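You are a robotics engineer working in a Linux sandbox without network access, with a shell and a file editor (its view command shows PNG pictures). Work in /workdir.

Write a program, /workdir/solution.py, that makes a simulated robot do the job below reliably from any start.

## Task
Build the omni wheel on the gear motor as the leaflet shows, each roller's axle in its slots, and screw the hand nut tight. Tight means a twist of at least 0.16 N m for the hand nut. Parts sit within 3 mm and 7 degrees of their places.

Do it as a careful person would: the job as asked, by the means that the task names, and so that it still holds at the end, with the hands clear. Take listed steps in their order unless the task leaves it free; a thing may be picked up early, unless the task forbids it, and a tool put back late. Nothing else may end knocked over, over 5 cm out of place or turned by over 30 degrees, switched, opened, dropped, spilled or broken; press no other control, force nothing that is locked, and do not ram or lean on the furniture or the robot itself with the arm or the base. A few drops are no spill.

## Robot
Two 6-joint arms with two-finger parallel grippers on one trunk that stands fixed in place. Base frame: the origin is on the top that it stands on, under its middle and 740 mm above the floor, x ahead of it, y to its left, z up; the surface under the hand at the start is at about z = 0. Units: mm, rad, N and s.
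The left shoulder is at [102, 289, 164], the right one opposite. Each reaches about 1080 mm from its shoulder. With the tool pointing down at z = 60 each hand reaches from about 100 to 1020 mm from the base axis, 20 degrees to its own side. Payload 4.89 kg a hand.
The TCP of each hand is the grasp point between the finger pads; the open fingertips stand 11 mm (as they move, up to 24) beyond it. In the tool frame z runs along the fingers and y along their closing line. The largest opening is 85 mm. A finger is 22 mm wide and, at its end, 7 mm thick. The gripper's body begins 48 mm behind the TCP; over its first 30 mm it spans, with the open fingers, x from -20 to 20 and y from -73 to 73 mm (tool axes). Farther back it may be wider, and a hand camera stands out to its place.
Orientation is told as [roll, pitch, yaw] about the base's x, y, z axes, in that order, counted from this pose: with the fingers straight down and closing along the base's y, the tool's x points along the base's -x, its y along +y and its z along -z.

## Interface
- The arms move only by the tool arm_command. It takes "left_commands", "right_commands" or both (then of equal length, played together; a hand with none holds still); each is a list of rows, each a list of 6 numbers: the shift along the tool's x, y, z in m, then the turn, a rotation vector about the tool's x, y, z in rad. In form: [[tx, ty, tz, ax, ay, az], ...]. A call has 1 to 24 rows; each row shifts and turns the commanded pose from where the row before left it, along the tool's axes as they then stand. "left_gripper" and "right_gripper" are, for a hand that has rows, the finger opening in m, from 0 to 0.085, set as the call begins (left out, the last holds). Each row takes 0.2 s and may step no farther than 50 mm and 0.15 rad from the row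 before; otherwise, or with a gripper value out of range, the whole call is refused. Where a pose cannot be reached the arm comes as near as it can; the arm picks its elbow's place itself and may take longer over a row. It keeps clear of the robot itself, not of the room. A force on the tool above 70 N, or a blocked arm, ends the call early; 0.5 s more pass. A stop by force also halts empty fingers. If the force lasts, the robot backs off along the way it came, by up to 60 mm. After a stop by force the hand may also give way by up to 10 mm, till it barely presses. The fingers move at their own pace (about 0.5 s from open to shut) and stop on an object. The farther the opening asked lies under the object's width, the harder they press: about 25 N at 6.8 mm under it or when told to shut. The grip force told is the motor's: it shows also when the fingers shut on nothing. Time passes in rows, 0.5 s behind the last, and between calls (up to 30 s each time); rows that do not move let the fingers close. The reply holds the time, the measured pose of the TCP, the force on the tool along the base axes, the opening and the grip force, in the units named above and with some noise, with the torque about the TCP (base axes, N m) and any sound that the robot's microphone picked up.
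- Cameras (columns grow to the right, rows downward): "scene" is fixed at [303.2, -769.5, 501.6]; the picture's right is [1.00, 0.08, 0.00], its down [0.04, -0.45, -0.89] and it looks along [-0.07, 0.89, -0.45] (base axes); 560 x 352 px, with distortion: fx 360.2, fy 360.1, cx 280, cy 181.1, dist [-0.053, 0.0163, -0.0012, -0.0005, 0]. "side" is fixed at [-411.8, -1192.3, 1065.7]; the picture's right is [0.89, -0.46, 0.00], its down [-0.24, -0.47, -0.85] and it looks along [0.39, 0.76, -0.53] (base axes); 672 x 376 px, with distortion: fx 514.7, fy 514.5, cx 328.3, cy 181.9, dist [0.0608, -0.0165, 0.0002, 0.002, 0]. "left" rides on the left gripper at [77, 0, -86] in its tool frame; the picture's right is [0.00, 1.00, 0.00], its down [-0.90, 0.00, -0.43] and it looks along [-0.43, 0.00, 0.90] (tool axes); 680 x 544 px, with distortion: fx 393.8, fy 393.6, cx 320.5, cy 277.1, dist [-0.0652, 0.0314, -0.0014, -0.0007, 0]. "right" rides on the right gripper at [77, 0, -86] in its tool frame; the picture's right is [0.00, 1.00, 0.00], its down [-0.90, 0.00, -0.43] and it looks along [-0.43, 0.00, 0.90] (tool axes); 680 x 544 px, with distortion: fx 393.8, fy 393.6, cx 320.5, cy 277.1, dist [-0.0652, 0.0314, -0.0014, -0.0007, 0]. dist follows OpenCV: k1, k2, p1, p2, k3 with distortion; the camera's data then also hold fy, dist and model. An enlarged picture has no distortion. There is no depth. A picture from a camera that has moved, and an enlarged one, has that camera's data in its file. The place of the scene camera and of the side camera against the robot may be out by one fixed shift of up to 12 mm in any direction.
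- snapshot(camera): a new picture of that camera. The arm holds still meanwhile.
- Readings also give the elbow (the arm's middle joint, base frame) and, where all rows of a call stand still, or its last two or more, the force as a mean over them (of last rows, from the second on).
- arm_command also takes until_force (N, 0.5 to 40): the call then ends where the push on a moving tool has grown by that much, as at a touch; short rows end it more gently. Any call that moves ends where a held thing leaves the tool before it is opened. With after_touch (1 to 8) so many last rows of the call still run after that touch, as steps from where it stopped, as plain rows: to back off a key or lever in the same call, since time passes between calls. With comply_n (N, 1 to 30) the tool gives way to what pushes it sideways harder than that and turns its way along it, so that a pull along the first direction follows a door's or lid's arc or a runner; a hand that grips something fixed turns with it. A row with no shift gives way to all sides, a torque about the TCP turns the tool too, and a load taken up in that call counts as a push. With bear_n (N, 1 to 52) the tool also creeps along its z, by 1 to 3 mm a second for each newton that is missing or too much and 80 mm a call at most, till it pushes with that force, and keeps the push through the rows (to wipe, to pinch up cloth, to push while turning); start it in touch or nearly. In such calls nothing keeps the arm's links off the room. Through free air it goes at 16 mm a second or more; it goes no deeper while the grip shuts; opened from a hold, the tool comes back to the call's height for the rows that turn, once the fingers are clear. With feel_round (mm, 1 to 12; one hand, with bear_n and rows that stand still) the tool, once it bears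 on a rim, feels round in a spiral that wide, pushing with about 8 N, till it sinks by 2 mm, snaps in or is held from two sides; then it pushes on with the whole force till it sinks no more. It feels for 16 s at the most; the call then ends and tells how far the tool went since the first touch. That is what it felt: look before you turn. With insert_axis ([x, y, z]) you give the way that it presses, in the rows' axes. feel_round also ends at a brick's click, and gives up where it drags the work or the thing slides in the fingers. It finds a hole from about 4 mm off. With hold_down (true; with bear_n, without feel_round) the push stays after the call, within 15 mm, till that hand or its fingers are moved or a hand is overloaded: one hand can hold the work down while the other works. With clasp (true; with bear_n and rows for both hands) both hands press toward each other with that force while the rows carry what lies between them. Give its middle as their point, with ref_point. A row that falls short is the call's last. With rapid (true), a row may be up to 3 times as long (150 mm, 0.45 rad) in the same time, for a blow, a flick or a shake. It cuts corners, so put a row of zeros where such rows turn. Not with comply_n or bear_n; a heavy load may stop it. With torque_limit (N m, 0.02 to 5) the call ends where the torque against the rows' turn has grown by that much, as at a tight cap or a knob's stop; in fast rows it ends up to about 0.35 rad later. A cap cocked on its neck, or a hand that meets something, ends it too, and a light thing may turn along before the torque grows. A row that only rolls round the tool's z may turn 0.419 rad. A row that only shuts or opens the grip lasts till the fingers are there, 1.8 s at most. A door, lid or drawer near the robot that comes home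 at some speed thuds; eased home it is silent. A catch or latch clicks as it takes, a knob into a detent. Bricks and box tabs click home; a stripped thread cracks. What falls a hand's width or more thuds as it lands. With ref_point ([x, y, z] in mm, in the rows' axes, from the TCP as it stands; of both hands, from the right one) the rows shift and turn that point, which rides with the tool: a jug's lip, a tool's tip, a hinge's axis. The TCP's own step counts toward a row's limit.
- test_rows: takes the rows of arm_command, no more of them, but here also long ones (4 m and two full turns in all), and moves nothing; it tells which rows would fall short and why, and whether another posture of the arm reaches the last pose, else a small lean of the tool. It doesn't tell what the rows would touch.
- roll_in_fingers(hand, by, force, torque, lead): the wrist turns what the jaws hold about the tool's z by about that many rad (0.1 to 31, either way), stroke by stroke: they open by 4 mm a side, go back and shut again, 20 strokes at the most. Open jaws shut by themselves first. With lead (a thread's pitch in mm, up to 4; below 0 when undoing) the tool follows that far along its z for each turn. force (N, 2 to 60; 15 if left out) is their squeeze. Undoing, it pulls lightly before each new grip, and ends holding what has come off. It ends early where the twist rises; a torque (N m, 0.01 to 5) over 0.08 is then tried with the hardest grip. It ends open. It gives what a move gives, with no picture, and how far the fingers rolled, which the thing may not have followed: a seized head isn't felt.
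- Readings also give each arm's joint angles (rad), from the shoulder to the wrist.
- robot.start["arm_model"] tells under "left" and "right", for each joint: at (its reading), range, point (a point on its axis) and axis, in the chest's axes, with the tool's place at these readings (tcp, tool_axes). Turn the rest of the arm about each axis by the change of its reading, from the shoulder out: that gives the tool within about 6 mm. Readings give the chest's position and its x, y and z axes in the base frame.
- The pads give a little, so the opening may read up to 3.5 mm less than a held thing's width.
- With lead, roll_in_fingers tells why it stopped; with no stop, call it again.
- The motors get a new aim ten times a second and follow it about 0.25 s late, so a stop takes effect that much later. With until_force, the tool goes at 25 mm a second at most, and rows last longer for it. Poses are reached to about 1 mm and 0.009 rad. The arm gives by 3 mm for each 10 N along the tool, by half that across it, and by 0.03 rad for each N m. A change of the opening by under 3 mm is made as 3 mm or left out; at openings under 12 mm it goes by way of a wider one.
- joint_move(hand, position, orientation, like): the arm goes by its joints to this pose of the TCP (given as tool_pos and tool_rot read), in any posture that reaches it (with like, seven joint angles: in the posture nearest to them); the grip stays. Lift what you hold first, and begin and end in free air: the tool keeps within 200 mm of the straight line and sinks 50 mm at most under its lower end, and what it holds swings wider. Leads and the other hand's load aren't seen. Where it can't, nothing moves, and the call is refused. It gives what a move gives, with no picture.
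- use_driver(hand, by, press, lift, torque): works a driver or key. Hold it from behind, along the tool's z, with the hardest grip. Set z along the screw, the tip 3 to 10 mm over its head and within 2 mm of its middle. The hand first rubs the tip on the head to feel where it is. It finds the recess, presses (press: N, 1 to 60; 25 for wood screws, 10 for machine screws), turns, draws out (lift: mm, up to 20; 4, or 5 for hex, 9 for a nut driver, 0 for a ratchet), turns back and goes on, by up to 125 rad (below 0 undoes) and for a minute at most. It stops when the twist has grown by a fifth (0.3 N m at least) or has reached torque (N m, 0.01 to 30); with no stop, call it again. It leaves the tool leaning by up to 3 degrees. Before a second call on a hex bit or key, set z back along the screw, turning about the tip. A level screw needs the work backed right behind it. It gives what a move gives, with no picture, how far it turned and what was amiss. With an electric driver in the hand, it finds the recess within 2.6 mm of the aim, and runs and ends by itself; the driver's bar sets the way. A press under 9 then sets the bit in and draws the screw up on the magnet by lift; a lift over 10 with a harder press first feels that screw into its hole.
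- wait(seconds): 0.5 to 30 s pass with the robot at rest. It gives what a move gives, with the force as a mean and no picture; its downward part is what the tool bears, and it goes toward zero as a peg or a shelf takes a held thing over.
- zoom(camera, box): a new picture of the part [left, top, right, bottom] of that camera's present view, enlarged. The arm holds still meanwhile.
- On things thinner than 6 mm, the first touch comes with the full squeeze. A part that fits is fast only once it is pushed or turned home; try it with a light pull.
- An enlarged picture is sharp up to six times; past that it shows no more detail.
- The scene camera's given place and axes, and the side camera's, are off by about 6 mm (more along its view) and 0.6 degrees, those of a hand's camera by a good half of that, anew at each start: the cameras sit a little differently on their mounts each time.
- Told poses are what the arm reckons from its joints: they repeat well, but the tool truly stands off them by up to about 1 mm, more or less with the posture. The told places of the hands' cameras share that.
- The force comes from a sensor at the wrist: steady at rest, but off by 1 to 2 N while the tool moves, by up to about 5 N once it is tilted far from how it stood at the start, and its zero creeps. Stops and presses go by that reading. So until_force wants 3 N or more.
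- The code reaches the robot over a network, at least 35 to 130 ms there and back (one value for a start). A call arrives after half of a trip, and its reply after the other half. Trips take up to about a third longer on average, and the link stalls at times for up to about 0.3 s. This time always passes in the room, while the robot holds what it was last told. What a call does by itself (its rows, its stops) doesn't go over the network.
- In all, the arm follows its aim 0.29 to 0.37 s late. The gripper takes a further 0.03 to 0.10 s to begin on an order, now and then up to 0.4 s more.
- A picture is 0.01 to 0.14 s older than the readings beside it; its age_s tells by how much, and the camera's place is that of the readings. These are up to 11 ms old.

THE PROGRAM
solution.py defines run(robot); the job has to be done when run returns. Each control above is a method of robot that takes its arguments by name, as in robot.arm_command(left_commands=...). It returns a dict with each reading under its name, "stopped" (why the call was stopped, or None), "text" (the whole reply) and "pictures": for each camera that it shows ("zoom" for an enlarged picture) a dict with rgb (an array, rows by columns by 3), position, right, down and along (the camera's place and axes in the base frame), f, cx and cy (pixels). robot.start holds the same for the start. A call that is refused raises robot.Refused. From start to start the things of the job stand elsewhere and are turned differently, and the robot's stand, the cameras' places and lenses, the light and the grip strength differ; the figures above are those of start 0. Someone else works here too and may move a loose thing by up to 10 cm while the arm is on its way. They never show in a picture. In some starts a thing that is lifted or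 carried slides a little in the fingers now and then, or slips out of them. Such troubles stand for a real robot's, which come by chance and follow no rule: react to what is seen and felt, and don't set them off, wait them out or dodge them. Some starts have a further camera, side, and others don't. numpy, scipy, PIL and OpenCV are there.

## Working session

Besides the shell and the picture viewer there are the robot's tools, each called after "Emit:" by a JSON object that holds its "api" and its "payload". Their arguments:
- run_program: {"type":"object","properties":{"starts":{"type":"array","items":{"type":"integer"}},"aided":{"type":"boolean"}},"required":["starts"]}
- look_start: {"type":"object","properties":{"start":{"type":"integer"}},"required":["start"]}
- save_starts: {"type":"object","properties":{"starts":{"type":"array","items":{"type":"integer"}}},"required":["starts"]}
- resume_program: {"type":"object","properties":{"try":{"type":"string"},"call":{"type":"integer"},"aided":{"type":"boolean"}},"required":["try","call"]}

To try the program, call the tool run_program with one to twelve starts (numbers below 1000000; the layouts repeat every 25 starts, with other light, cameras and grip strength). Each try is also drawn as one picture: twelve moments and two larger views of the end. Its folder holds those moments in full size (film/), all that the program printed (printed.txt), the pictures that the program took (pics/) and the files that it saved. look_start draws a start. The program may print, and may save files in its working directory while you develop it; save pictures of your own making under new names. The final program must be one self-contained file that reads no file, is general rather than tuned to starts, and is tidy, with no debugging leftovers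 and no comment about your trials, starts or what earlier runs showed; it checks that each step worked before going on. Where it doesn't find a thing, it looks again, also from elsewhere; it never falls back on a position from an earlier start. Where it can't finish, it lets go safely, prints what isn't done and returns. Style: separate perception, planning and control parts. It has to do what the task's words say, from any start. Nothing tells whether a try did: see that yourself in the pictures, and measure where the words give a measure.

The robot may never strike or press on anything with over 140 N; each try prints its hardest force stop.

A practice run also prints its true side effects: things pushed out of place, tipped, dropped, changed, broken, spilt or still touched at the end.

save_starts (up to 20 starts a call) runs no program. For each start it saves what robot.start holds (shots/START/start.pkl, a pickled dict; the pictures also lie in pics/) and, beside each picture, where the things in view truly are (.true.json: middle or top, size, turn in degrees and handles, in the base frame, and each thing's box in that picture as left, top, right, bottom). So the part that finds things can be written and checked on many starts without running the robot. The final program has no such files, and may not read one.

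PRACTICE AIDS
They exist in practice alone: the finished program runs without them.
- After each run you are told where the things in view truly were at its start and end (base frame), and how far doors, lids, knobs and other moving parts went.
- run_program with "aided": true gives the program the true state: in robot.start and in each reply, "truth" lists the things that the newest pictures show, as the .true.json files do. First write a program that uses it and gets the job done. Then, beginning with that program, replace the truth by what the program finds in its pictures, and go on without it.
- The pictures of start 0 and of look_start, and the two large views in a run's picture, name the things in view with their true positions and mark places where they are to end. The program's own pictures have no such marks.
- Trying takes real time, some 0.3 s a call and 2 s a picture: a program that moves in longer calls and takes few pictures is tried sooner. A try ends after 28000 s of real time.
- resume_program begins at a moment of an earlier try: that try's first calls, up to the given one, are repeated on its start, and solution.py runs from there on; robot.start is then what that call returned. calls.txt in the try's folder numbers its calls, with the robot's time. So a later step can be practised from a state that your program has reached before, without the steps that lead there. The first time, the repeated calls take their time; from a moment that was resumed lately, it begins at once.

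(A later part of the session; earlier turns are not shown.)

View /workdir/v/a.png

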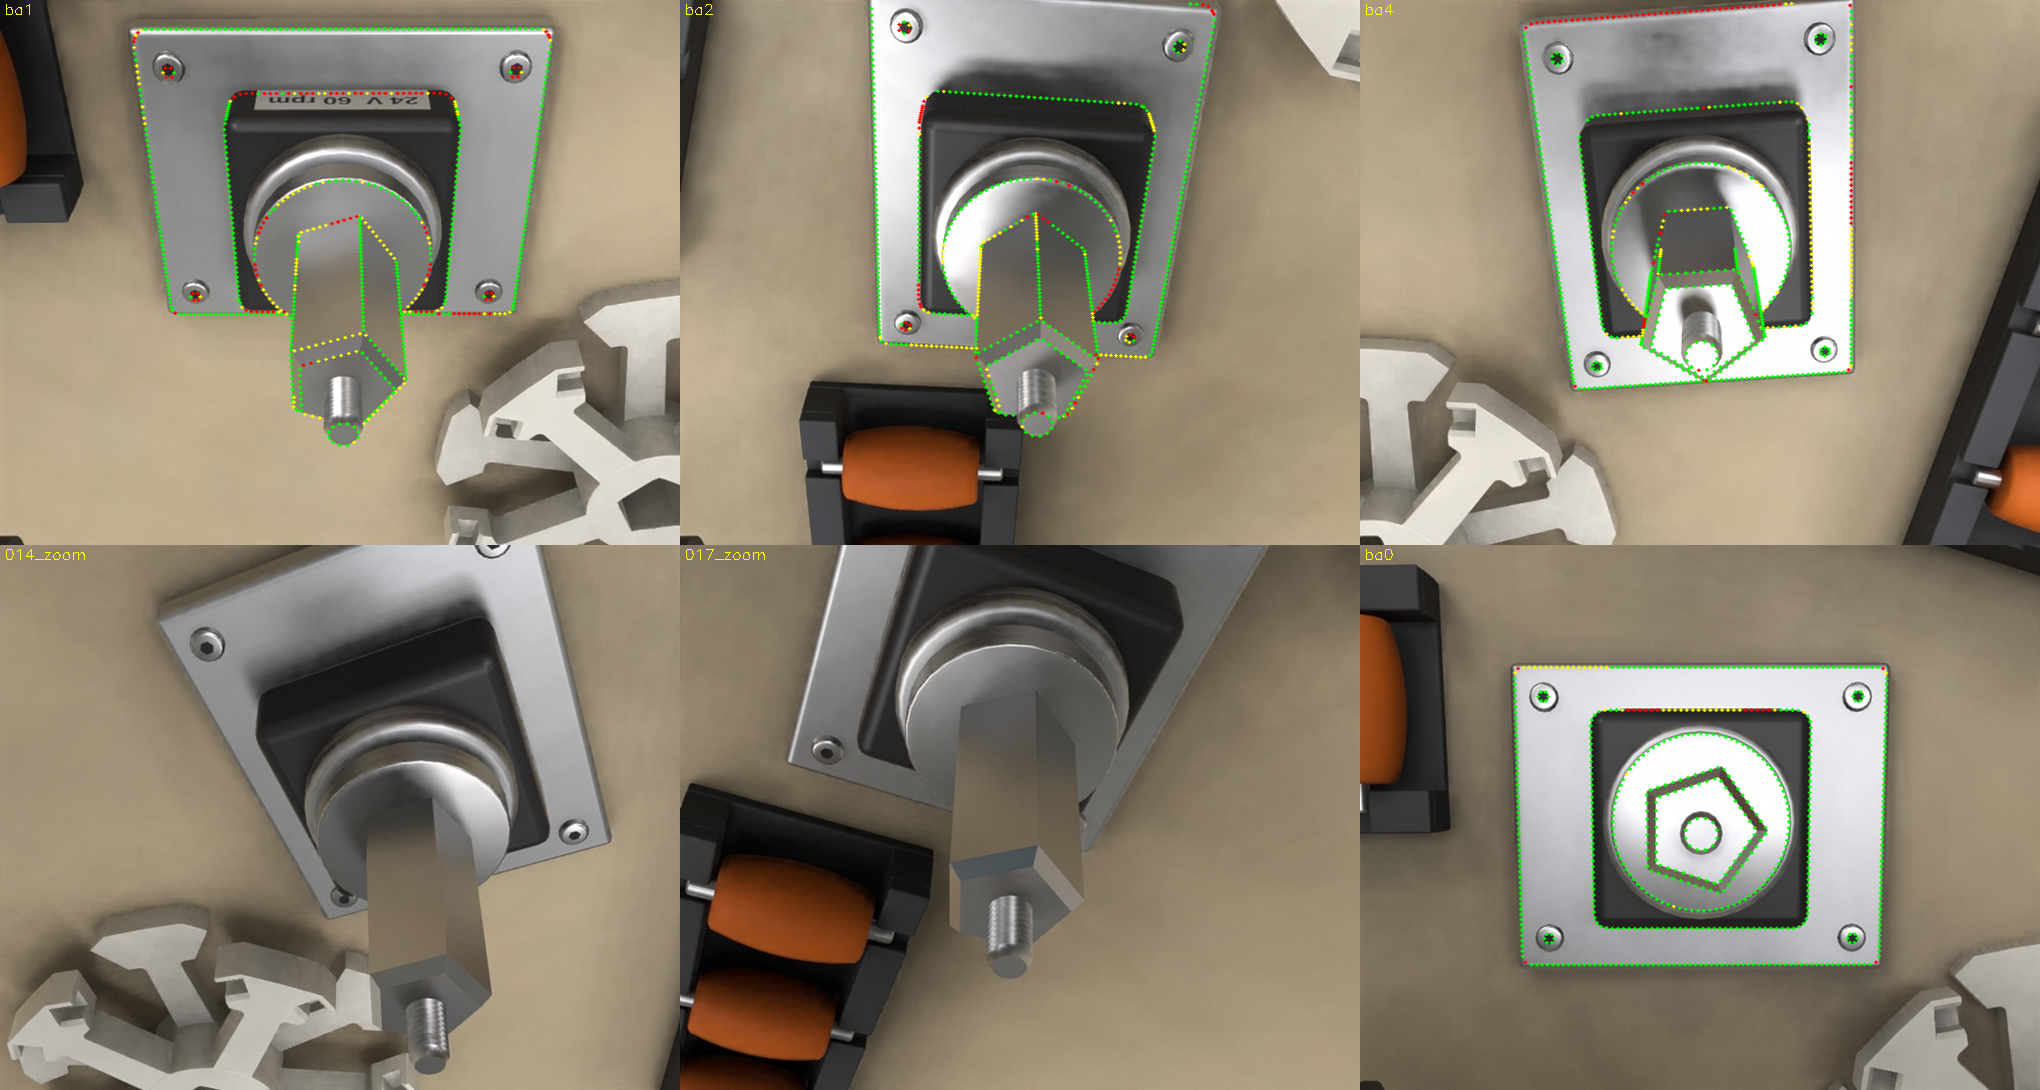

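```bash
cd /workdir; ls -la . src dev runs v | head -120; cat src/a_head.py
```

```text
.:
total 40
drwxr-xr-x  9 agent agent 4096 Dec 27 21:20 .
drwxr-xr-x 22 root  root  4096 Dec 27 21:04 ..
drwxr-xr-x  2 agent agent 4096 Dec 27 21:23 dev
drwxr-xr-x  2 agent agent 4096 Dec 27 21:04 pics
drwxr-xr-x 19 agent agent 4096 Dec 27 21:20 runs
drwxr-xr-x 27 agent agent 4096 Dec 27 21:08 shots
-rw-r--r--  1 agent agent 3515 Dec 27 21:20 solution.py
drwxr-xr-x  2 agent agent 4096 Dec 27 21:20 src
drwxr-xr-x  3 agent agent 4096 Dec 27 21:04 start0
drwxr-xr-x  2 agent agent 4096 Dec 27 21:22 v

dev:
total 48
drwxr-xr-x 2 agent agent 4096 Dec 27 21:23 .
drwxr-xr-x 9 agent agent 4096 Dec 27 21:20 ..
-rw-r--r-- 1 agent agent 4678 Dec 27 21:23 ba.py
-rw-r--r-- 1 agent agent 2351 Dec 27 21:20 base.py
-rw-r--r-- 1 agent agent 1365 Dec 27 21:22 dims.json
-rw-r--r-- 1 agent agent 1526 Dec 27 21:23 dims2.json
-rw-r--r-- 1 agent agent  700 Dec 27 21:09 mont.py
-rw-r--r-- 1 agent agent  968 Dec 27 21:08 overview.py
-rw-r--r-- 1 agent agent 5047 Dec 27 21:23 shapes_dev.py
-rw-r--r-- 1 agent agent 1318 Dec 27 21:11 util.py

runs:
total 76
drwxr-xr-x 19 agent agent 4096 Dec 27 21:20 .
drwxr-xr-x  9 agent agent 4096 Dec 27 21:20 ..
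drwxr-xr-x  4 agent agent 4096 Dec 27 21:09 003_start0
drwxr-xr-x  4 agent agent 4096 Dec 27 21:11 004_start0
drwxr-xr-x  4 agent agent 4096 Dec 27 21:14 005_start0
drwxr-xr-x  4 agent agent 4096 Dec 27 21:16 006_start0
drwxr-xr-x  4 agent agent 4096 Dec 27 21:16 006_start1
drwxr-xr-x  4 agent agent 4096 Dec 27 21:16 006_start10
drwxr-xr-x  4 agent agent 4096 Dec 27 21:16 006_start11
drwxr-xr-x  4 agent agent 4096 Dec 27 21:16 006_start2
drwxr-xr-x  4 agent agent 4096 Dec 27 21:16 006_start3
drwxr-xr-x  4 agent agent 4096 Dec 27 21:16 006_start4
drwxr-xr-x  4 agent agent 4096 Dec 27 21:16 006_start5
drwxr-xr-x  4 agent agent 4096 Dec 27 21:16 006_start6
drwxr-xr-x  4 agent agent 4096 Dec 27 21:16 006_start7
drwxr-xr-x  4 agent agent 4096 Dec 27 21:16 006_start8
drwxr-xr-x  4 agent agent 4096 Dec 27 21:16 006_start9
drwxr-xr-x  4 agent agent 4096 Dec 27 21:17 007_start0
drwxr-xr-x  4 agent agent 4096 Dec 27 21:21 008_start0

src:
total 24
drwxr-xr-x 2 agent agent 4096 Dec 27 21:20 .
drwxr-xr-x 9 agent agent 4096 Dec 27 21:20 ..
-rw-r--r-- 1 agent agent 6562 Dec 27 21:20 a_head.py
-rw-r--r-- 1 agent agent 7589 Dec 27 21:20 c1_fit.py

v:
total 27708
drwxr-xr-x 2 agent agent    4096 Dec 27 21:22 .
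drwxr-xr-x 9 agent agent    4096 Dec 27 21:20 ..
-rw-r--r-- 1 agent agent 2560192 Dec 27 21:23 a.png
-rw-r--r-- 1 agent agent 1688384 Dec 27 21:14 b.png
-rw-r--r-- 1 agent agent  414941 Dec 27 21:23 ba0.png
-rw-r--r-- 1 agent agent  435541 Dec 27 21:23 ba1.png
-rw-r--r-- 1 agent agent  454682 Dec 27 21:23 ba10.png
-rw-r--r-- 1 agent agent  450554 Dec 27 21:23 ba11.png
-rw-r--r-- 1 agent agent  458840 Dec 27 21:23 ba12.png
-rw-r--r-- 1 agent agent  364216 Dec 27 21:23 ba13.png
-rw-r--r-- 1 agent agent  364898 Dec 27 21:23 ba14.png
-rw-r--r-- 1 agent agent  358823 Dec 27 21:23 ba15.png
-rw-r--r-- 1 agent agent  363896 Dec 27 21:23 ba16.png
-rw-r--r-- 1 agent agent  337113 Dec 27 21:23 ba17.png
-rw-r--r-- 1 agent agent  384301 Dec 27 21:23 ba18.png
-rw-r--r-- 1 agent agent  375863 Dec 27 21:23 ba19.png
-rw-r--r-- 1 agent agent  427526 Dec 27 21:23 ba2.png
-rw-r--r-- 1 agent agent  381553 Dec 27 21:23 ba20.png
-rw-r--r-- 1 agent agent  382101 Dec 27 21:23 ba21.png
-rw-r--r-- 1 agent agent  350953 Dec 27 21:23 ba22.png
-rw-r--r-- 1 agent agent  343415 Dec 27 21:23 ba23.png
-rw-r--r-- 1 agent agent  340293 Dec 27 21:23 ba24.png
-rw-r--r-- 1 agent agent  350976 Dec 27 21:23 ba25.png
-rw-r--r-- 1 agent agent  349467 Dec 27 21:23 ba26.png
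-rw-r--r-- 1 agent agent  421448 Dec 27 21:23 ba27.png
-rw-r--r-- 1 agent agent  416991 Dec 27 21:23 ba28.png
-rw-r--r-- 1 agent agent  420013 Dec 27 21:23 ba29.png
-rw-r--r-- 1 agent agent  424477 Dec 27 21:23 ba3.png
-rw-r--r-- 1 agent agent  421268 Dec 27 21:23 ba30.png
-rw-r--r-- 1 agent agent  422662 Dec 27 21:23 ba31.png
-rw-r--r-- 1 agent agent  454005 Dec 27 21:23 ba4.png
-rw-r--r-- 1 agent agent  442285 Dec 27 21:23 ba5.png
-rw-r--r-- 1 agent agent  419709 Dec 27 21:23 ba6.png
-rw-r--r-- 1 agent agent  438379 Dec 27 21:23 ba7.png
-rw-r--r-- 1 agent agent  455313 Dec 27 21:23 ba8.png
-rw-r--r-- 1 agent agent  442400 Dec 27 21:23 ba9.png
-rw-r--r-- 1 agent agent 2227594 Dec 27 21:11 c.png
-rw-r--r-- 1 agent agent 2175207 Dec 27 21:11 d.png
-rw-r--r-- 1 agent agent 2242583 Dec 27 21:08 ov0.png
-rw-r--r-- 1 agent agent 2518618 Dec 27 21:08 ov1.png
-rw-r--r-- 1 agent agent 2000789 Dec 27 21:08 ov2.png
"""Build the omni wheel on the gear motor and tighten its hand nut.

Lengths are in mm, angles in rad, forces in N. Poses are 4 x 4 matrices in the base frame.
The file has five parts: geometry, models of the parts, perception, planning and control;
the job at its end ties them together.
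"""
import itertools
from dataclasses import dataclass, field

import cv2
import numpy as np
from scipy.spatial import ConvexHull
from scipy.spatial.transform import Rotation

# ======================================================================================
# Geometry
# ======================================================================================

FIFTH = 2 * np.pi / 5
X, Y, Z = np.eye(3)


def shift(x=0.0, y=0.0, z=0.0):
    pose = np.eye(4)
    pose[:3, 3] = x, y, z
    return pose


def turn(rotvec):
    pose = np.eye(4)
    pose[:3, :3] = cv2.Rodrigues(np.asarray(rotvec, float))[0]
    return pose


def nudge(step):
    """The pose made of a shift (first three numbers) and a rotation vector (last three)."""
    return shift(*step[:3]) @ turn(step[3:6])


def inverse(pose):
    result = np.eye(4)
    result[:3, :3] = pose[:3, :3].T
    result[:3, 3] = -pose[:3, :3].T @ pose[:3, 3]
    return result


def apply(pose, points):
    return np.asarray(points, float) @ pose[:3, :3].T + pose[:3, 3]


def place_of(pose):
    return pose[:3, 3].copy()


def rotvec_of(pose):
    return Rotation.from_matrix(pose[:3, :3]).as_rotvec()


def yaw_of(pose):
    return float(np.arctan2(pose[1, 0], pose[0, 0]))


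def tilt_of(pose):
    return float(np.arccos(np.clip(pose[2, 2], -1, 1)))


def wrap(angle, period=2 * np.pi):
    return (angle + period / 2) % period - period / 2


def unit(vectors):
    return vectors / np.maximum(np.linalg.norm(vectors, axis=-1, keepdims=True), 1e-9)


def level(place, yaw=0.0):
    """An upright pose at a place."""
    return shift(*place) @ turn(yaw * Z)


def gap_between(first, second):
    return float(np.linalg.norm(first[:3, 3] - second[:3, 3]))


def ring(radius, z, count=48, phase=0.0):
    angles = phase + 2 * np.pi * np.arange(count) / count
    return np.column_stack([radius * np.cos(angles), radius * np.sin(angles), np.full(count, float(z))])


def at_height(outline, z):
    outline = np.asarray(outline, float)[:, :2]
    return np.column_stack([outline, np.full(len(outline), float(z))])


def prism(outline, low, high):
    return np.vstack([at_height(outline, low), at_height(outline, high)])


def box(xs, ys, zs):
    return np.array(list(itertools.product(xs, ys, zs)), float)


def closed(points):
    return np.vstack([points, points[:1]])


def fivefold(pieces):
    return [apply(turn(k * FIFTH * Z), piece) for k in range(5) for piece in pieces]


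def mirrored(points):
    return np.asarray(points, float) * [1, -1, 1]


def sample_line(line, spacing):
    """Evenly spaced points on a polyline, and its direction at each."""
    steps = np.diff(line, axis=0)
    ends = np.concatenate([[0], np.cumsum(np.linalg.norm(steps, axis=1))])
    count = max(1, round(ends[-1] / spacing))
    along = (np.arange(count) + 0.5) * ends[-1] / count
    index = np.minimum(np.searchsorted(ends, along, side="right") - 1, len(steps) - 1)
    directions = unit(steps[index])
    return line[index] + directions * (along - ends[index])[:, None], directions


def planes_of(points):
    """The faces of the convex hull of points, as rows (nx, ny, nz, d) that are negative inside."""
    return np.unique(np.round(ConvexHull(points).equations, 5), axis=0)


class Shape:
    """A rigid thing: its sharp edges, its smooth convex bodies and the convex solids it fills."""

    def __init__(self, edges=(), smooth=(), solids=(), spacing=1.6):
        sampled = [sample_line(np.asarray(line, float), spacing) for line in edges]
        self.points = np.vstack([np.empty((0, 3))] + [s[0] for s in sampled])
        self.directions = np.vstack([np.empty((0, 3))] + [s[1] for s in sampled])
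        self.smooth = list(smooth)
        self.corners = [np.asarray(solid, float) for solid in solids]
        self.solids = [planes_of(solid) for solid in self.corners]
        self.spacing = spacing
        everything = np.vstack([self.points] + self.smooth + self.corners)
        self.extent = box(*zip(everything.min(axis=0), everything.max(axis=0)))

    def outline_from(self, eye):
        """Points and directions of all edges and of the smooth bodies' contours as seen from eye."""
        points, directions = [self.points], [self.directions]
        for body in self.smooth:
            rays = body - eye
            ahead = unit(rays.mean(axis=0))
            across = np.linalg.svd(ahead[None])[2][1:]
            flat = (rays @ across.T) / (rays @ ahead)[:, None]
            contour = body[ConvexHull(flat).vertices]
            more_points, more_directions = sample_line(closed(contour), self.spacing)
            points.append(more_points)
            directions.append(more_directions)
        return np.vstack(points), np.vstack(directions)

    def hides(self, eye, points, skin=0.3):
        """Which of the lines of sight from eye to points pass through the shape."""
        rays = points - eye
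        hidden = np.zeros(len(points), bool)
        for planes in self.solids:
            outside = planes[:, :3] @ eye + planes[:, 3] + skin
            rate = rays @ planes[:, :3].T
            crossing = -outside / np.where(np.abs(rate) < 1e-9, 1e-9, rate)
            enters = np.where(rate < 0, crossing, 0).max(axis=1)
            leaves = np.where(rate >= 0, crossing, 1).min(axis=1)
            hidden |= enters < np.minimum(leaves, 1)
        return hidden

    def distance(self, points):
        """A lower bound on how far the nearest of points is from the shape; negative inside."""
        return min((points @ planes[:, :3].T + planes[:, 3]).max(axis=1).min() for planes in self.solids)

    def skin(self, spacing):
        """Points spread over the surface of the solids."""
        points = []
        for corners in self.corners:
            for a, b, c in corners[ConvexHull(corners).simplices]:
                n = int(max(np.linalg.norm([b - a, c - a, c - b], axis=1)) / spacing) + 1
                points += [a + (b - a) * i / n + (c - a) * j / n for i in range(n + 1) for j in range(n + 1 - i)]
        points = np.vstack(self.corners + [np.array(points)])
        corner_count = sum(map(len, self.corners))
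        first = np.unique(np.round(points / (0.7 * spacing)), axis=0, return_index=True)[1]
        return points[np.union1d(first, np.arange(corner_count))]
```

```bash
cd /workdir; cat src/c1_fit.py; cat dev/shapes_dev.py; cat dev/dims.json; echo; cat dev/dims2.json; cat dev/util.py dev/mont.py dev/base.py
```

```text
# ======================================================================================
# Perception
# ======================================================================================


class Picture:
    """A camera picture with its lens, the told pose of its camera and what hides things in it."""

    def __init__(self, data, correction=None):
        axes = np.column_stack([data["right"], data["down"], data["along"]])
        self.told = shift(*data["position"])
        self.told[:3, :3] = Rotation.from_matrix(axes).as_matrix()
        self.pose = self.told if correction is None else self.told @ correction
        self.focal = np.array([data["f"], data.get("fy", data["f"])])
        self.centre = np.array([data["cx"], data["cy"]])
        self.distortion = np.asarray(data.get("dist", np.zeros(5)), float)
        self.rgb = cv2.GaussianBlur(data["rgb"].astype(np.float32), (0, 0), 0.7)
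        self.size = np.array(self.rgb.shape[1::-1])
        self.screens = []

    def pixels(self, points):
        """Where points, given in the camera's frame, lie in the picture."""
        depth = np.maximum(points[..., 2], 1.0)
        x, y = np.clip(points[..., 0] / depth, -2, 2), np.clip(points[..., 1] / depth, -2, 2)
        k1, k2, p1, p2, _ = self.distortion
        r2 = x * x + y * y
        gain = 1 + r2 * (k1 + k2 * r2)
        bent = np.stack([x * gain + 2 * p1 * x * y + p2 * (r2 + 2 * x * x),
                         y * gain + 2 * p2 * x * y + p1 * (r2 + 2 * y * y)], axis=-1)
        return bent * self.focal + self.centre

    def project(self, points):
        return self.pixels(apply(inverse(self.pose), points))

    def holds(self, pixels, margin=2.0):
        return np.all((pixels > margin) & (pixels < self.size - 1 - margin), axis=-1)

    def colours(self, pixels):
        pixels = pixels.astype(np.float32)
        return cv2.remap(self.rgb, pixels[..., 0], pixels[..., 1], cv2.INTER_CUBIC, borderMode=cv2.BORDER_REPLICATE)

    def hidden(self, points):
        """Which points, given in the camera's frame, lie behind the screens."""
        hidden = np.zeros(len(points), bool)
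        for shape, pose in self.screens:
            back = inverse(pose) @ self.pose
            hidden |= shape.hides(place_of(back), apply(back, points), skin=-0.6)
        return hidden


class EdgeMatch:
    """The visible edge points of a shape in a picture, each with the picture's edges near it."""

    CHOICES = 4

    def __init__(self, picture, shape, seen_as, reach, others=()):
        eye = place_of(inverse(seen_as))
        points, directions = shape.outline_from(eye)
        local = apply(seen_as, points)
        pixels = picture.pixels(local)
        tangents = picture.pixels(apply(seen_as, points + 0.1 * directions)) - pixels
        scale = picture.focal[0] / np.maximum(local[:, 2], 1.0)
        keep = picture.holds(pixels, 3) & (local[:, 2] > 20) & (np.linalg.norm(tangents, axis=1) > 0.03 * scale)
        keep[keep] = ~shape.hides(eye, points[keep])
        keep[keep] = ~picture.hidden(local[keep])
        for other, pose in others:
            back = inverse(pose) @ picture.pose
            keep[keep] = ~other.hides(place_of(back), apply(back, local[keep]), skin=0.0)
        self.picture, self.points, self.origins, self.scale = picture, points[keep], pixels[keep], scale[keep]
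        tangents = unit(tangents[keep])
        self.normals = tangents[:, ::-1] * [1, -1]
        self.offsets = self.strengths = np.zeros((0, self.CHOICES))
        if len(self.points):
            self.offsets, self.strengths = self._search(tangents, reach)

    def _search(self, tangents, reach):
        """The strongest colour steps across each edge point: their offsets in mm and their weights."""
        half = int(np.clip(reach * np.median(self.scale), 3, 40)) + 2
        across = np.arange(-half, half + 1.0)
        line = self.origins[:, None] + across[None, :, None] * self.normals[:, None]
        side = tangents[:, None] * np.clip(0.5 * self.scale, 1, 2.5)[:, None, None]
        profile = sum(self.picture.colours(line + k * side) for k in (-1, 0, 1)) / 3
        step = (profile[:, 2:] - profile[:, :-2]) / 2
        grey = step.mean(axis=2, keepdims=True)
        slope = np.linalg.norm(grey + 2 * (step - grey), axis=2) / np.sqrt(3)
        before, here, after = slope[:, :-2], slope[:, 1:-1], slope[:, 2:]
        peaks = np.where((here >= before) & (here > after) & self.picture.holds(line[:, 2:-2]), here, 0)
        fine = 0.5 * (before - after) / np.minimum(before - 2 * here + after, -1e-6)
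        offsets = (across[2:-2] + np.clip(fine, -0.5, 0.5)) / self.scale[:, None]
        strengths = np.clip((peaks - 1.2) / 6.0, 0, None)
        strengths = strengths / (1 + strengths)
        best = np.argsort(-strengths * np.exp(-0.5 * (offsets / reach) ** 2), axis=1)[:, :self.CHOICES]
        return np.take_along_axis(offsets, best, 1), np.take_along_axis(strengths, best, 1)

    def positions(self, seen_as):
        """How far, in mm, each edge point has gone across its edge with the shape at a new pose."""
        moved = self.picture.pixels(apply(seen_as, self.points)) - self.origins
        return np.einsum("ij,ij->i", moved, self.normals) / self.scale

    def pull(self, positions, width):
        """For each edge point: the way to its likeliest picture edge, and the trust in it."""
        misses = self.offsets - positions[:, None]
        widths = np.maximum(width, 0.45 / self.scale)[:, None]
        trust = self.strengths / (1 + (misses / widths) ** 2) ** 2
        best = trust.argmax(axis=1)[:, None]
        return np.take_along_axis(misses, best, 1)[:, 0], np.take_along_axis(trust, best, 1)[:, 0]

    def support(self, seen_as):
        """The share of the edge points that lie on an edge of the picture."""
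        misses = np.abs(self.offsets - self.positions(seen_as)[:, None])
        near = (misses < np.maximum(0.35, 0.8 / self.scale)[:, None]) & (self.strengths > 0.1)
        return float(near.any(axis=1).mean()) if len(near) >= 12 else 0.0


def adjust(sights, spread, reaches):
    """Find the numbers that lay shapes on their edges in pictures.

    A sight is (picture, shape, function from the numbers to the shape's pose in the camera's frame,
    other shapes with their poses). spread is how far each number may be from zero.
    Returns the numbers and the support that each sight gives them.
    """
    spread = np.asarray(spread, float)
    free = np.flatnonzero(spread > 0)
    values = np.zeros(len(spread))
    for reach in reaches:
        matches = [EdgeMatch(picture, shape, seen(values), reach, others) for picture, shape, seen, others in sights]
        slopes = []
        for match, (_, _, seen, _) in zip(matches, sights):
            here = match.positions(seen(values))
            steps = 0.01 * np.diag(spread)[free]
            slopes.append(np.column_stack([(match.positions(seen(values + s)) - here) / 0.01 for s in steps]))
        slope = np.vstack(slopes)
        for width in np.geomspace(reach / 2, max(reach / 6, 0.15), 6):
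            pulls = [match.pull(match.positions(sight[2](values)), width) for match, sight in zip(matches, sights)]
            misses, trust = (np.concatenate(column) for column in zip(*pulls))
            weighted = slope.T * trust / max(width, 0.5) ** 2
            change = np.linalg.solve(weighted @ slope + np.eye(len(free)), weighted @ misses - values[free] / spread[free])
            values[free] += change * spread[free]
    return values, [match.support(sight[2](values)) for match, sight in zip(matches, sights)]


import sys;sys.path.insert(0,'/workdir/src')
from a_head import *
D=dict(hub=24,bore=14.0,sw0=7.0,sw1=6.1,neck=56.3,face=24,tip=66.5,rim=73.4,rimy=13.4,slot=60.2,slotw=4.9,slotn=3.2,slotend=31.5,cham=2,slotd=6,
 blue=14,green=10,wlow=9,wup=15,white=29,
 bx=43,by=54,bz=8,sx=35,sy=45,sz=11,sr=4,fl=23,flz=44,pent=13.5,pz=93.5,pent2=11.3,pz2=96,stud=3.2,studz=110,box=29,boxz=28,boxr=3,
 rr=14,re=10.3,rl=23,rf=1.2,pin=2.5,pl=30,
 n0=17.9,n1=1.6,n2=0.2,nz=19,nz0=6,ri=4.3,ro=5.6,rz=19)
def gapf(r,t): return apply(turn(FIFTH/2*Z),[[r,-t,0]])[0][:2]
def spoke_lines(d,lo,hi,slots):
    A=[np.sqrt(d['hub']**2-d['sw0']**2),d['sw0']];B=[d['neck']-2,d['sw1']];C=[d['neck'],d['sw1']+2]
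    Dy=(d['neck']*np.sin(FIFTH/2)-d['face'])/np.cos(FIFTH/2);Dd=[d['neck'],Dy]
    E=gapf(d['tip'],d['face']);F=[np.sqrt(d['rim']**2-d['rimy']**2)+d.get('bulge',0.5),d['rimy']];G=[d['rim'],0]
    L=[at_height([A,B],z) for z in (lo,hi)]+[at_height([C,Dd],z) for z in (lo,hi)]+[at_height([E,F],z) for z in (lo,hi)]+[at_height([F,G],z) for z in (lo,hi)]
    L+=[at_height([Dd,E],lo)]
    if slots:
        s,w,e=d['slot'],d['slotw'],d['slotend']
        L+=[at_height([gapf(s-w,d['face']),gapf(s-w,e)],hi),at_height([gapf(s-w,e),gapf(s+w,e)],hi),at_height([gapf(s+w,e),gapf(s+w,d['face'])],hi)]
        n=d['slotn']
        L+=[at_height([gapf(s+q*n,d['face']),gapf(s+q*n,e)],hi-d['cham']) for q in (-1,1)]
        L+=[at_height([gapf(s-n,d['face']),gapf(s+n,d['face'])],hi-d['slotd'])]
    else: L+=[at_height([Dd,E],hi)]
    L+=[mirrored(l) for l in L]
    both=lambda pts:np.vstack([pts,np.array(pts)*[1,-1]])
    S=[prism(both([A,[d['neck'],d['sw1']]]),lo,hi)]
    if slots: S+=[prism(both([Dd,E,F,G]),lo,hi-d['slotd']),prism(both([[d['neck'],d['sw1']],gapf(d['slot']-d['slotw'],d['slotend']),[d['rim'],5]]),lo,hi)]
    else: S+=[prism(both([Dd,E,F,G]),lo,hi)]
    return L,S
def plate(d,kind):
    """x axis points to a bore corner"""
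    h=d[kind];L=[];S=[]
    tiers={'blue':[(0,0,h,True)],'green':[(FIFTH/2,0,h,False)],'white':[(0,0,d['wlow'],False),(FIFTH/2,d['wup'],h,True)]}[kind]
    for a,lo,hi,sl in tiers:
        l,s=spoke_lines(d,lo,hi,sl);L+=[apply(turn(a*Z),x) for x in l];S+=[apply(turn(a*Z),x) for x in s]
    arc=lambda a,z:ring(d['hub'],z,60,a)[3:10]
    L+=[arc(tiers[-1][0],h),arc(tiers[0][0],0),ring(d['bore'],h,5)[:2],ring(d['bore'],0,5)[:2]]
    S+=[prism(np.vstack([ring(d['bore'],0,5)[:2],ring(d['hub'],0,20)[:5]]),0,h)]
    return fivefold(L),[],fivefold(S)
def rbox(hx,hy,lo,hi,r):
    ball=np.vstack([ring(r*np.cos(t),r*np.sin(t),12) for t in (0,0.5,1.0)]+[[[0,0,r]]])
    out=[]
    for sx in (-1,1):
        for sy in (-1,1):
            q=ball[(ball[:,0]>=-1e-6)&(ball[:,1]>=-1e-6)]*[sx,sy,1];c=np.array([sx*(hx-r),sy*(hy-r),0])
            out+=[q+c+[0,0,hi-r],q*[1,1,-1]+c+[0,0,lo+r]]
    return np.vstack(out)
def motor(d):
    L=[];r=lambda a,b,z:at_height([[a,b],[-a,b],[-a,-b],[a,-b]],z)
    for c in r(d['sx'],d['sy'],0): L+=[closed(ring(d['sh'],d['sz'],12)+c)]
    L+=[closed(ring(d['fl'],d['flz']))]
    q=closed(np.array([[d['labx'],-d['laby'],d['lab0']],[d['labx'],d['laby'],d['lab0']],[d['labx'],d['laby'],d['lab1']],[d['labx'],-d['laby'],d['lab1']]]))
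    ph=np.pi/2
    a=closed(ring(d['pent'],d['pz'],5,ph));b=closed(ring(d['pent2'],d['pz2'],5,ph));c=closed(ring(d['pent'],d['flz'],5,ph))
    for i in range(5): L+=[a[i:i+2],b[i:i+2],np.array([a[i],c[i]]),c[i:i+2]]
    L+=[closed(ring(d['stud'],d['studz'],24))]
    B=[rbox(d['bx'],d['by'],0,d['bz'],d['br']),rbox(d['box'],d['box'],d['boxz0'],d['boxz'],d['boxr'])]
    S=[box([-d['bx']+1,d['bx']-1],[-d['by']+1,d['by']-1],[0,d['bz']-.5]),rbox(d['box'],d['box'],d['boxz0'],d['boxz'],d['boxr'])[::3],prism(ring(25.5,0,16),0,36),prism(ring(d['fl'],0,16),0,d['flz']),np.vstack([a,b,c]),np.vstack([prism(ring(4,0,12),d['pz2'],d['studz']-1),ring(d['stud'],d['studz'],12)])]
    return L,B,S
def roller_pts(d,n=48,m=13):
    l=d['rl']-d['rf'];xs=np.linspace(-l,l,m);pr=[(x,d['rr']-(d['rr']-d['re'])*(x/d['rl'])**2) for x in xs]
    r0=pr[-1][1]-d['rf']
    for t in (0.4,0.8,1.2,1.57):
        for s in (-1,1): pr.append((s*(l+d['rf']*np.sin(t)),r0+d['rf']*np.cos(t)))
    return np.vstack([ring(r,x,n) for x,r in pr])[:,[2,0,1]]
def roller(d):
    pin=prism(ring(d['pin'],0,24),-d['pl'],d['pl'])[:,[2,0,1]]
    return [],[roller_pts(d),pin],[roller_pts(d,12,5),prism(ring(d['pin'],0,8),-d['pl'],d['pl'])[:,[2,0,1]]]
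def nut(d):
    a=np.linspace(0,2*np.pi,101);r=d['n0']+d['n1']*np.cos(5*a)+d['n2']*np.cos(10*a);o=np.column_stack([r*np.cos(a),r*np.sin(a)])
    L=[at_height(o,d['nz']),at_height(o,d['nz0']),closed(ring(d['ri'],d['rz'],24)),closed(ring(d['ro'],d['rz'],24))]
    S=fivefold([prism(np.vstack([o[95:100],o[0:6],[[0,0]]]),d['nz0'],d['nz'])])+[prism(ring(r.min(),0,15),d['nz0'],d['nz'])]
    return L,[],S
def build(d,kind):
    return plate(d,kind) if kind in ('blue','green','white') else globals()[kind](d)

import json
D.update(json.load(open('/workdir/dev/dims.json')));D.update(sh=1.55,labx=-29,laby=20,lab0=12,lab1=22,br=1,boxz0=8,bx=44,by=54,bz=8,boxz=30)
{"hub": 23.958566381877397, "bore": 14.360344308645837, "sw0": 6.894637083311974, "sw1": 6.116262070845519, "neck": 56.11983205684418, "face": 23.660140829999044, "tip": 66.59106709221778, "rim": 73.1594350654896, "rimy": 13.223635218112207, "slot": 60.2054012991084, "slotw": 4.866700129968974, "slotn": 3.4684931223349884, "slotend": 32.026313118186444, "cham": 1.3585450938138353, "slotd": 7.161587683303299, "blue": 13.308123225531247, "green": 9.208153608547306, "wlow": 8.69658003267806, "wup": 14.962388917556659, "white": 28.57967073164873, "bx": 43.48964495800876, "by": 53.6882464350859, "bz": 7.550604756214366, "sx": 35.05532685255624, "sy": 45.08309980051717, "sz": 10.366839862140225, "sr": 4.279041494397242, "fl": 22.485892312991727, "flz": 45.59222377805298, "pent": 13.631697509864116, "pz": 93.79177939685633, "pent2": 11.220772374327595, "pz2": 96.89600316193079, "stud": 3.022447331872445, "studz": 110.82607996958926, "box": 29, "boxz": 28, "boxr": 3, "rr": 14.061662602132593, "re": 10.627996571287724, "rl": 22.153110341869585, "rf": 2.0679900260231836, "pin": 2.1285621688451575, "pl": 30.167397937530335, "n0": 18.14272503753665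, "n1": 1.7835035077346086, "n2": 0.0012124809357532407, "nz": 18.37485263190353, "nz0": 6.18084098058637, "ri": 4.594128672552491, "ro": 5.857310554770988, "rz": 18.661689648972875, "bulge": 0.8066699000795452}
{"hub": 23.972601665643623, "bore": 14.365246031900234, "sw0": 6.89922030425754, "sw1": 6.120914833259412, "neck": 56.146749982542644, "face": 23.66948228568681, "tip": 66.62593304247198, "rim": 73.19698100219664, "rimy": 13.230346704438835, "slot": 60.235372295395635, "slotw": 4.869540203016494, "slotn": 3.47021579782925, "slotend": 32.0443696860425, "cham": 1.3536801075771419, "slotd": 7.168098890660807, "blue": 13.280188581926852, "green": 9.175736711415004, "wlow": 8.613385231073568, "wup": 14.889029322525573, "white": 28.505607539724043, "bx": 43.72028837939371, "by": 53.97398502174471, "bz": 8.512289868270335, "sx": 35.13796516870971, "sy": 45.16993663921077, "sz": 9.6775595156459, "sr": 4.279041494397242, "fl": 22.564997966880675, "flz": 44.84021604250388, "pent": 13.671202405573654, "pz": 93.19942032319462, "pent2": 11.257340777722845, "pz2": 96.25802256387983, "stud": 3.0300555153724815, "studz": 110.20612527361727, "box": 30.136315035952897, "boxz": 27.51334332735676, "boxr": 3.9083620430002606, "rr": 14.067845137525985, "re": 10.632141472105461, "rl": 22.22685679053891, "rf": 2.44223517749867, "pin": 2.1244834799958423, "pl": 30.189942914511725, "n0": 18.170055171992896, "n1": 1.7862754560669465, "n2": 0.0018747083078196928, "nz": 18.179225584596477, "nz0": 5.994976376425423, "ri": 4.600820403425042, "ro": 5.868546726347463, "rz": 18.472916194096612, "bulge": 0.807756999407191, "sh": 1.4399869073087936, "labx": -29, "laby": 20, "lab0": 12, "lab1": 22, "br": 2.4314592581453915, "boxz0": 8.0}import json, numpy as np, cv2
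def load(path):
    p=json.load(open(path+'.json'))
    for k in ('position','right','down','along','dist'):
        if k in p:p[k]=np.array(p[k],float)
    p['rgb']=cv2.imread(path+'.png')[:,:,::-1].copy()
    return p
def proj(p,P):
    d=np.asarray(P,float)-p['position']
    z=d@p['along'];x=d@p['right']/z;y=d@p['down']/z
    if 'dist' in p:
        k1,k2,p1,p2,k3=p['dist'];r2=x*x+y*y;g=1+k1*r2+k2*r2*r2+k3*r2**3
        x,y=x*g+2*p1*x*y+p2*(r2+2*x*x),y*g+p1*(r2+2*y*y)+2*p2*x*y
    return np.stack([x*p['f']+p['cx'],y*p.get('fy',p['f'])+p['cy']],-1)
def rect(p,c,z,half,res,yaw=0,grid=10):
    n=int(2*half*res);t=(np.arange(n)+.5)/res-half
    X,Y=np.meshgrid(t,-t)
    cs,sn=np.cos(yaw),np.sin(yaw)
    P=np.stack([c[0]+cs*X-sn*Y,c[1]+sn*X+cs*Y,np.full_like(X,z)],-1)
    uv=proj(p,P).astype(np.float32)
    im=cv2.remap(p['rgb'],uv[...,0],uv[...,1],cv2.INTER_CUBIC)[:,:,::-1].copy()
    if grid:
        ov=im.copy()
        for g in np.arange(-(half//grid)*grid,half,grid):
            k=int(round((g+half)*res-.5));cv2.line(ov,(k,0),(k,n),(0,255,255),1);cv2.line(ov,(0,n-1-k),(n,n-1-k),(0,255,255),1)
            cv2.putText(im,str(int(g)),(k+2,12),0,.4,(0,0,255));cv2.putText(im,str(int(g)),(2,n-3-k),0,.4,(0,0,255))
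        im=cv2.addWeighted(im,.75,ov,.25,0)
    return im
import sys, numpy as np, cv2
# mont.py out cols scale [rot] files...
out=sys.argv[1];cols=int(sys.argv[2]);sc=float(sys.argv[3]);files=sys.argv[4:]
rot=False
if files[0]=='rot': rot=True;files=files[1:]
ims=[]
for f in files:
    i=cv2.imread(f)
    if rot:i=i[::-1,::-1].copy()
    i=cv2.resize(i,None,fx=sc,fy=sc,interpolation=cv2.INTER_AREA if sc<1 else cv2.INTER_CUBIC)
    cv2.putText(i,f.split('/')[-1][:-4],(4,14),0,0.5,(0,255,255),1)
    ims.append(i)
H=max(i.shape[0] for i in ims);W=max(i.shape[1] for i in ims)
rows=(len(ims)+cols-1)//cols
M=np.zeros((rows*H,cols*W,3),np.uint8)
for k,i in enumerate(ims):M[k//cols*H:k//cols*H+i.shape[0],k%cols*W:k%cols*W+i.shape[1]]=i
cv2.imwrite(out,M)
import numpy as np, json, pickle
from scipy.spatial.transform import Rotation as Rot
R0=np.diag([-1.,1,-1])
def pose(r,h):
    return np.array(r[h+'_tool_pos'],float), Rot.from_euler('xyz',r[h+'_tool_rot']).as_matrix()@R0
def down(yaw,pitch=0,roll=0):
    return Rot.from_euler('xyz',[roll,pitch,yaw]).as_matrix()@R0
class Arm:
    def __init__(s,robot,h):
        s.robot=robot;s.h=h;s.r=robot.start;s.p,s.R=pose(s.r,h)
    def rows(s,p,R,step=45,astep=0.14):
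        p=np.array(p,float)
        rv=Rot.from_matrix(s.R.T@R).as_rotvec()
        n=int(max(1,np.ceil(np.linalg.norm(p-s.p)/step),np.ceil(np.linalg.norm(rv)/astep)))
        out=[];Rc=s.R.copy()
        for i in range(n):
            out.append(list(Rc.T@(p-s.p)/n/1000)+list(rv/n))
            Rc=Rc@Rot.from_rotvec(rv/n).as_matrix()
        return [[float(x) for x in r] for r in out]
    def go(s,p,R=None,grip=None,step=45,**kw):
        R=s.R if R is None else R
        rows=s.rows(p,R,step)
        for i in range(0,len(rows),24):
            a={s.h+'_commands':rows[i:i+24]}
            if grip is not None:a[s.h+'_gripper']=grip/1000
            s.r=s.robot.arm_command(**a,**kw)
            if s.r['stopped']: break
        s.p,s.R=np.array(p,float),R
        if s.r['stopped'] or np.linalg.norm(s.p-s.r[s.h+'_tool_pos'])>2:print(s.h,'go',np.round(p,1),'->',s.r[s.h+'_tool_pos'],s.r[s.h+'_tool_rot'],s.r['stopped'],s.r[s.h+'_wrist_force'],s.r[s.h+'_grip_width'],list(s.r.get('pictures',{})))
        return s.r
CAM=np.array([77.,0,-86]); ALONG=np.array([-0.431,0,0.9024])
def lookpose(target,dist,yaw,pitch,off=0.0):
    """tool pose such that the target is on a ray `off` rad above the optical axis"""
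    R=Rot.from_euler('z',yaw).as_matrix()@down(0,pitch)
    ray=Rot.from_rotvec([0,off,0]).as_matrix()@ALONG
    return np.array(target,float)-R@(CAM+ray*dist),R
def project(pic,P):
    d=np.array(P,float)-pic['position']
    return np.array([d@pic['right'],d@pic['down']])/(d@pic['along'])*pic['f']+[pic['cx'],pic['cy']]
def zoom_at(robot,a,P,half):
    R=a.R;c=a.p+R@CAM
    pic=dict(position=c,right=R@[0,1,0],down=R@[-0.9024,0,-0.431],along=R@ALONG,f=393.8,cx=320.5,cy=277.1)
    u,v=project(pic,P);w=half*393.8/((np.array(P)-c)@pic['along'])
    box=[max(0,u-w*1.25),max(0,v-w),min(680,u+w*1.25),min(544,v+w)]
    return robot.zoom(camera=a.h,box=[int(x) for x in box])
```

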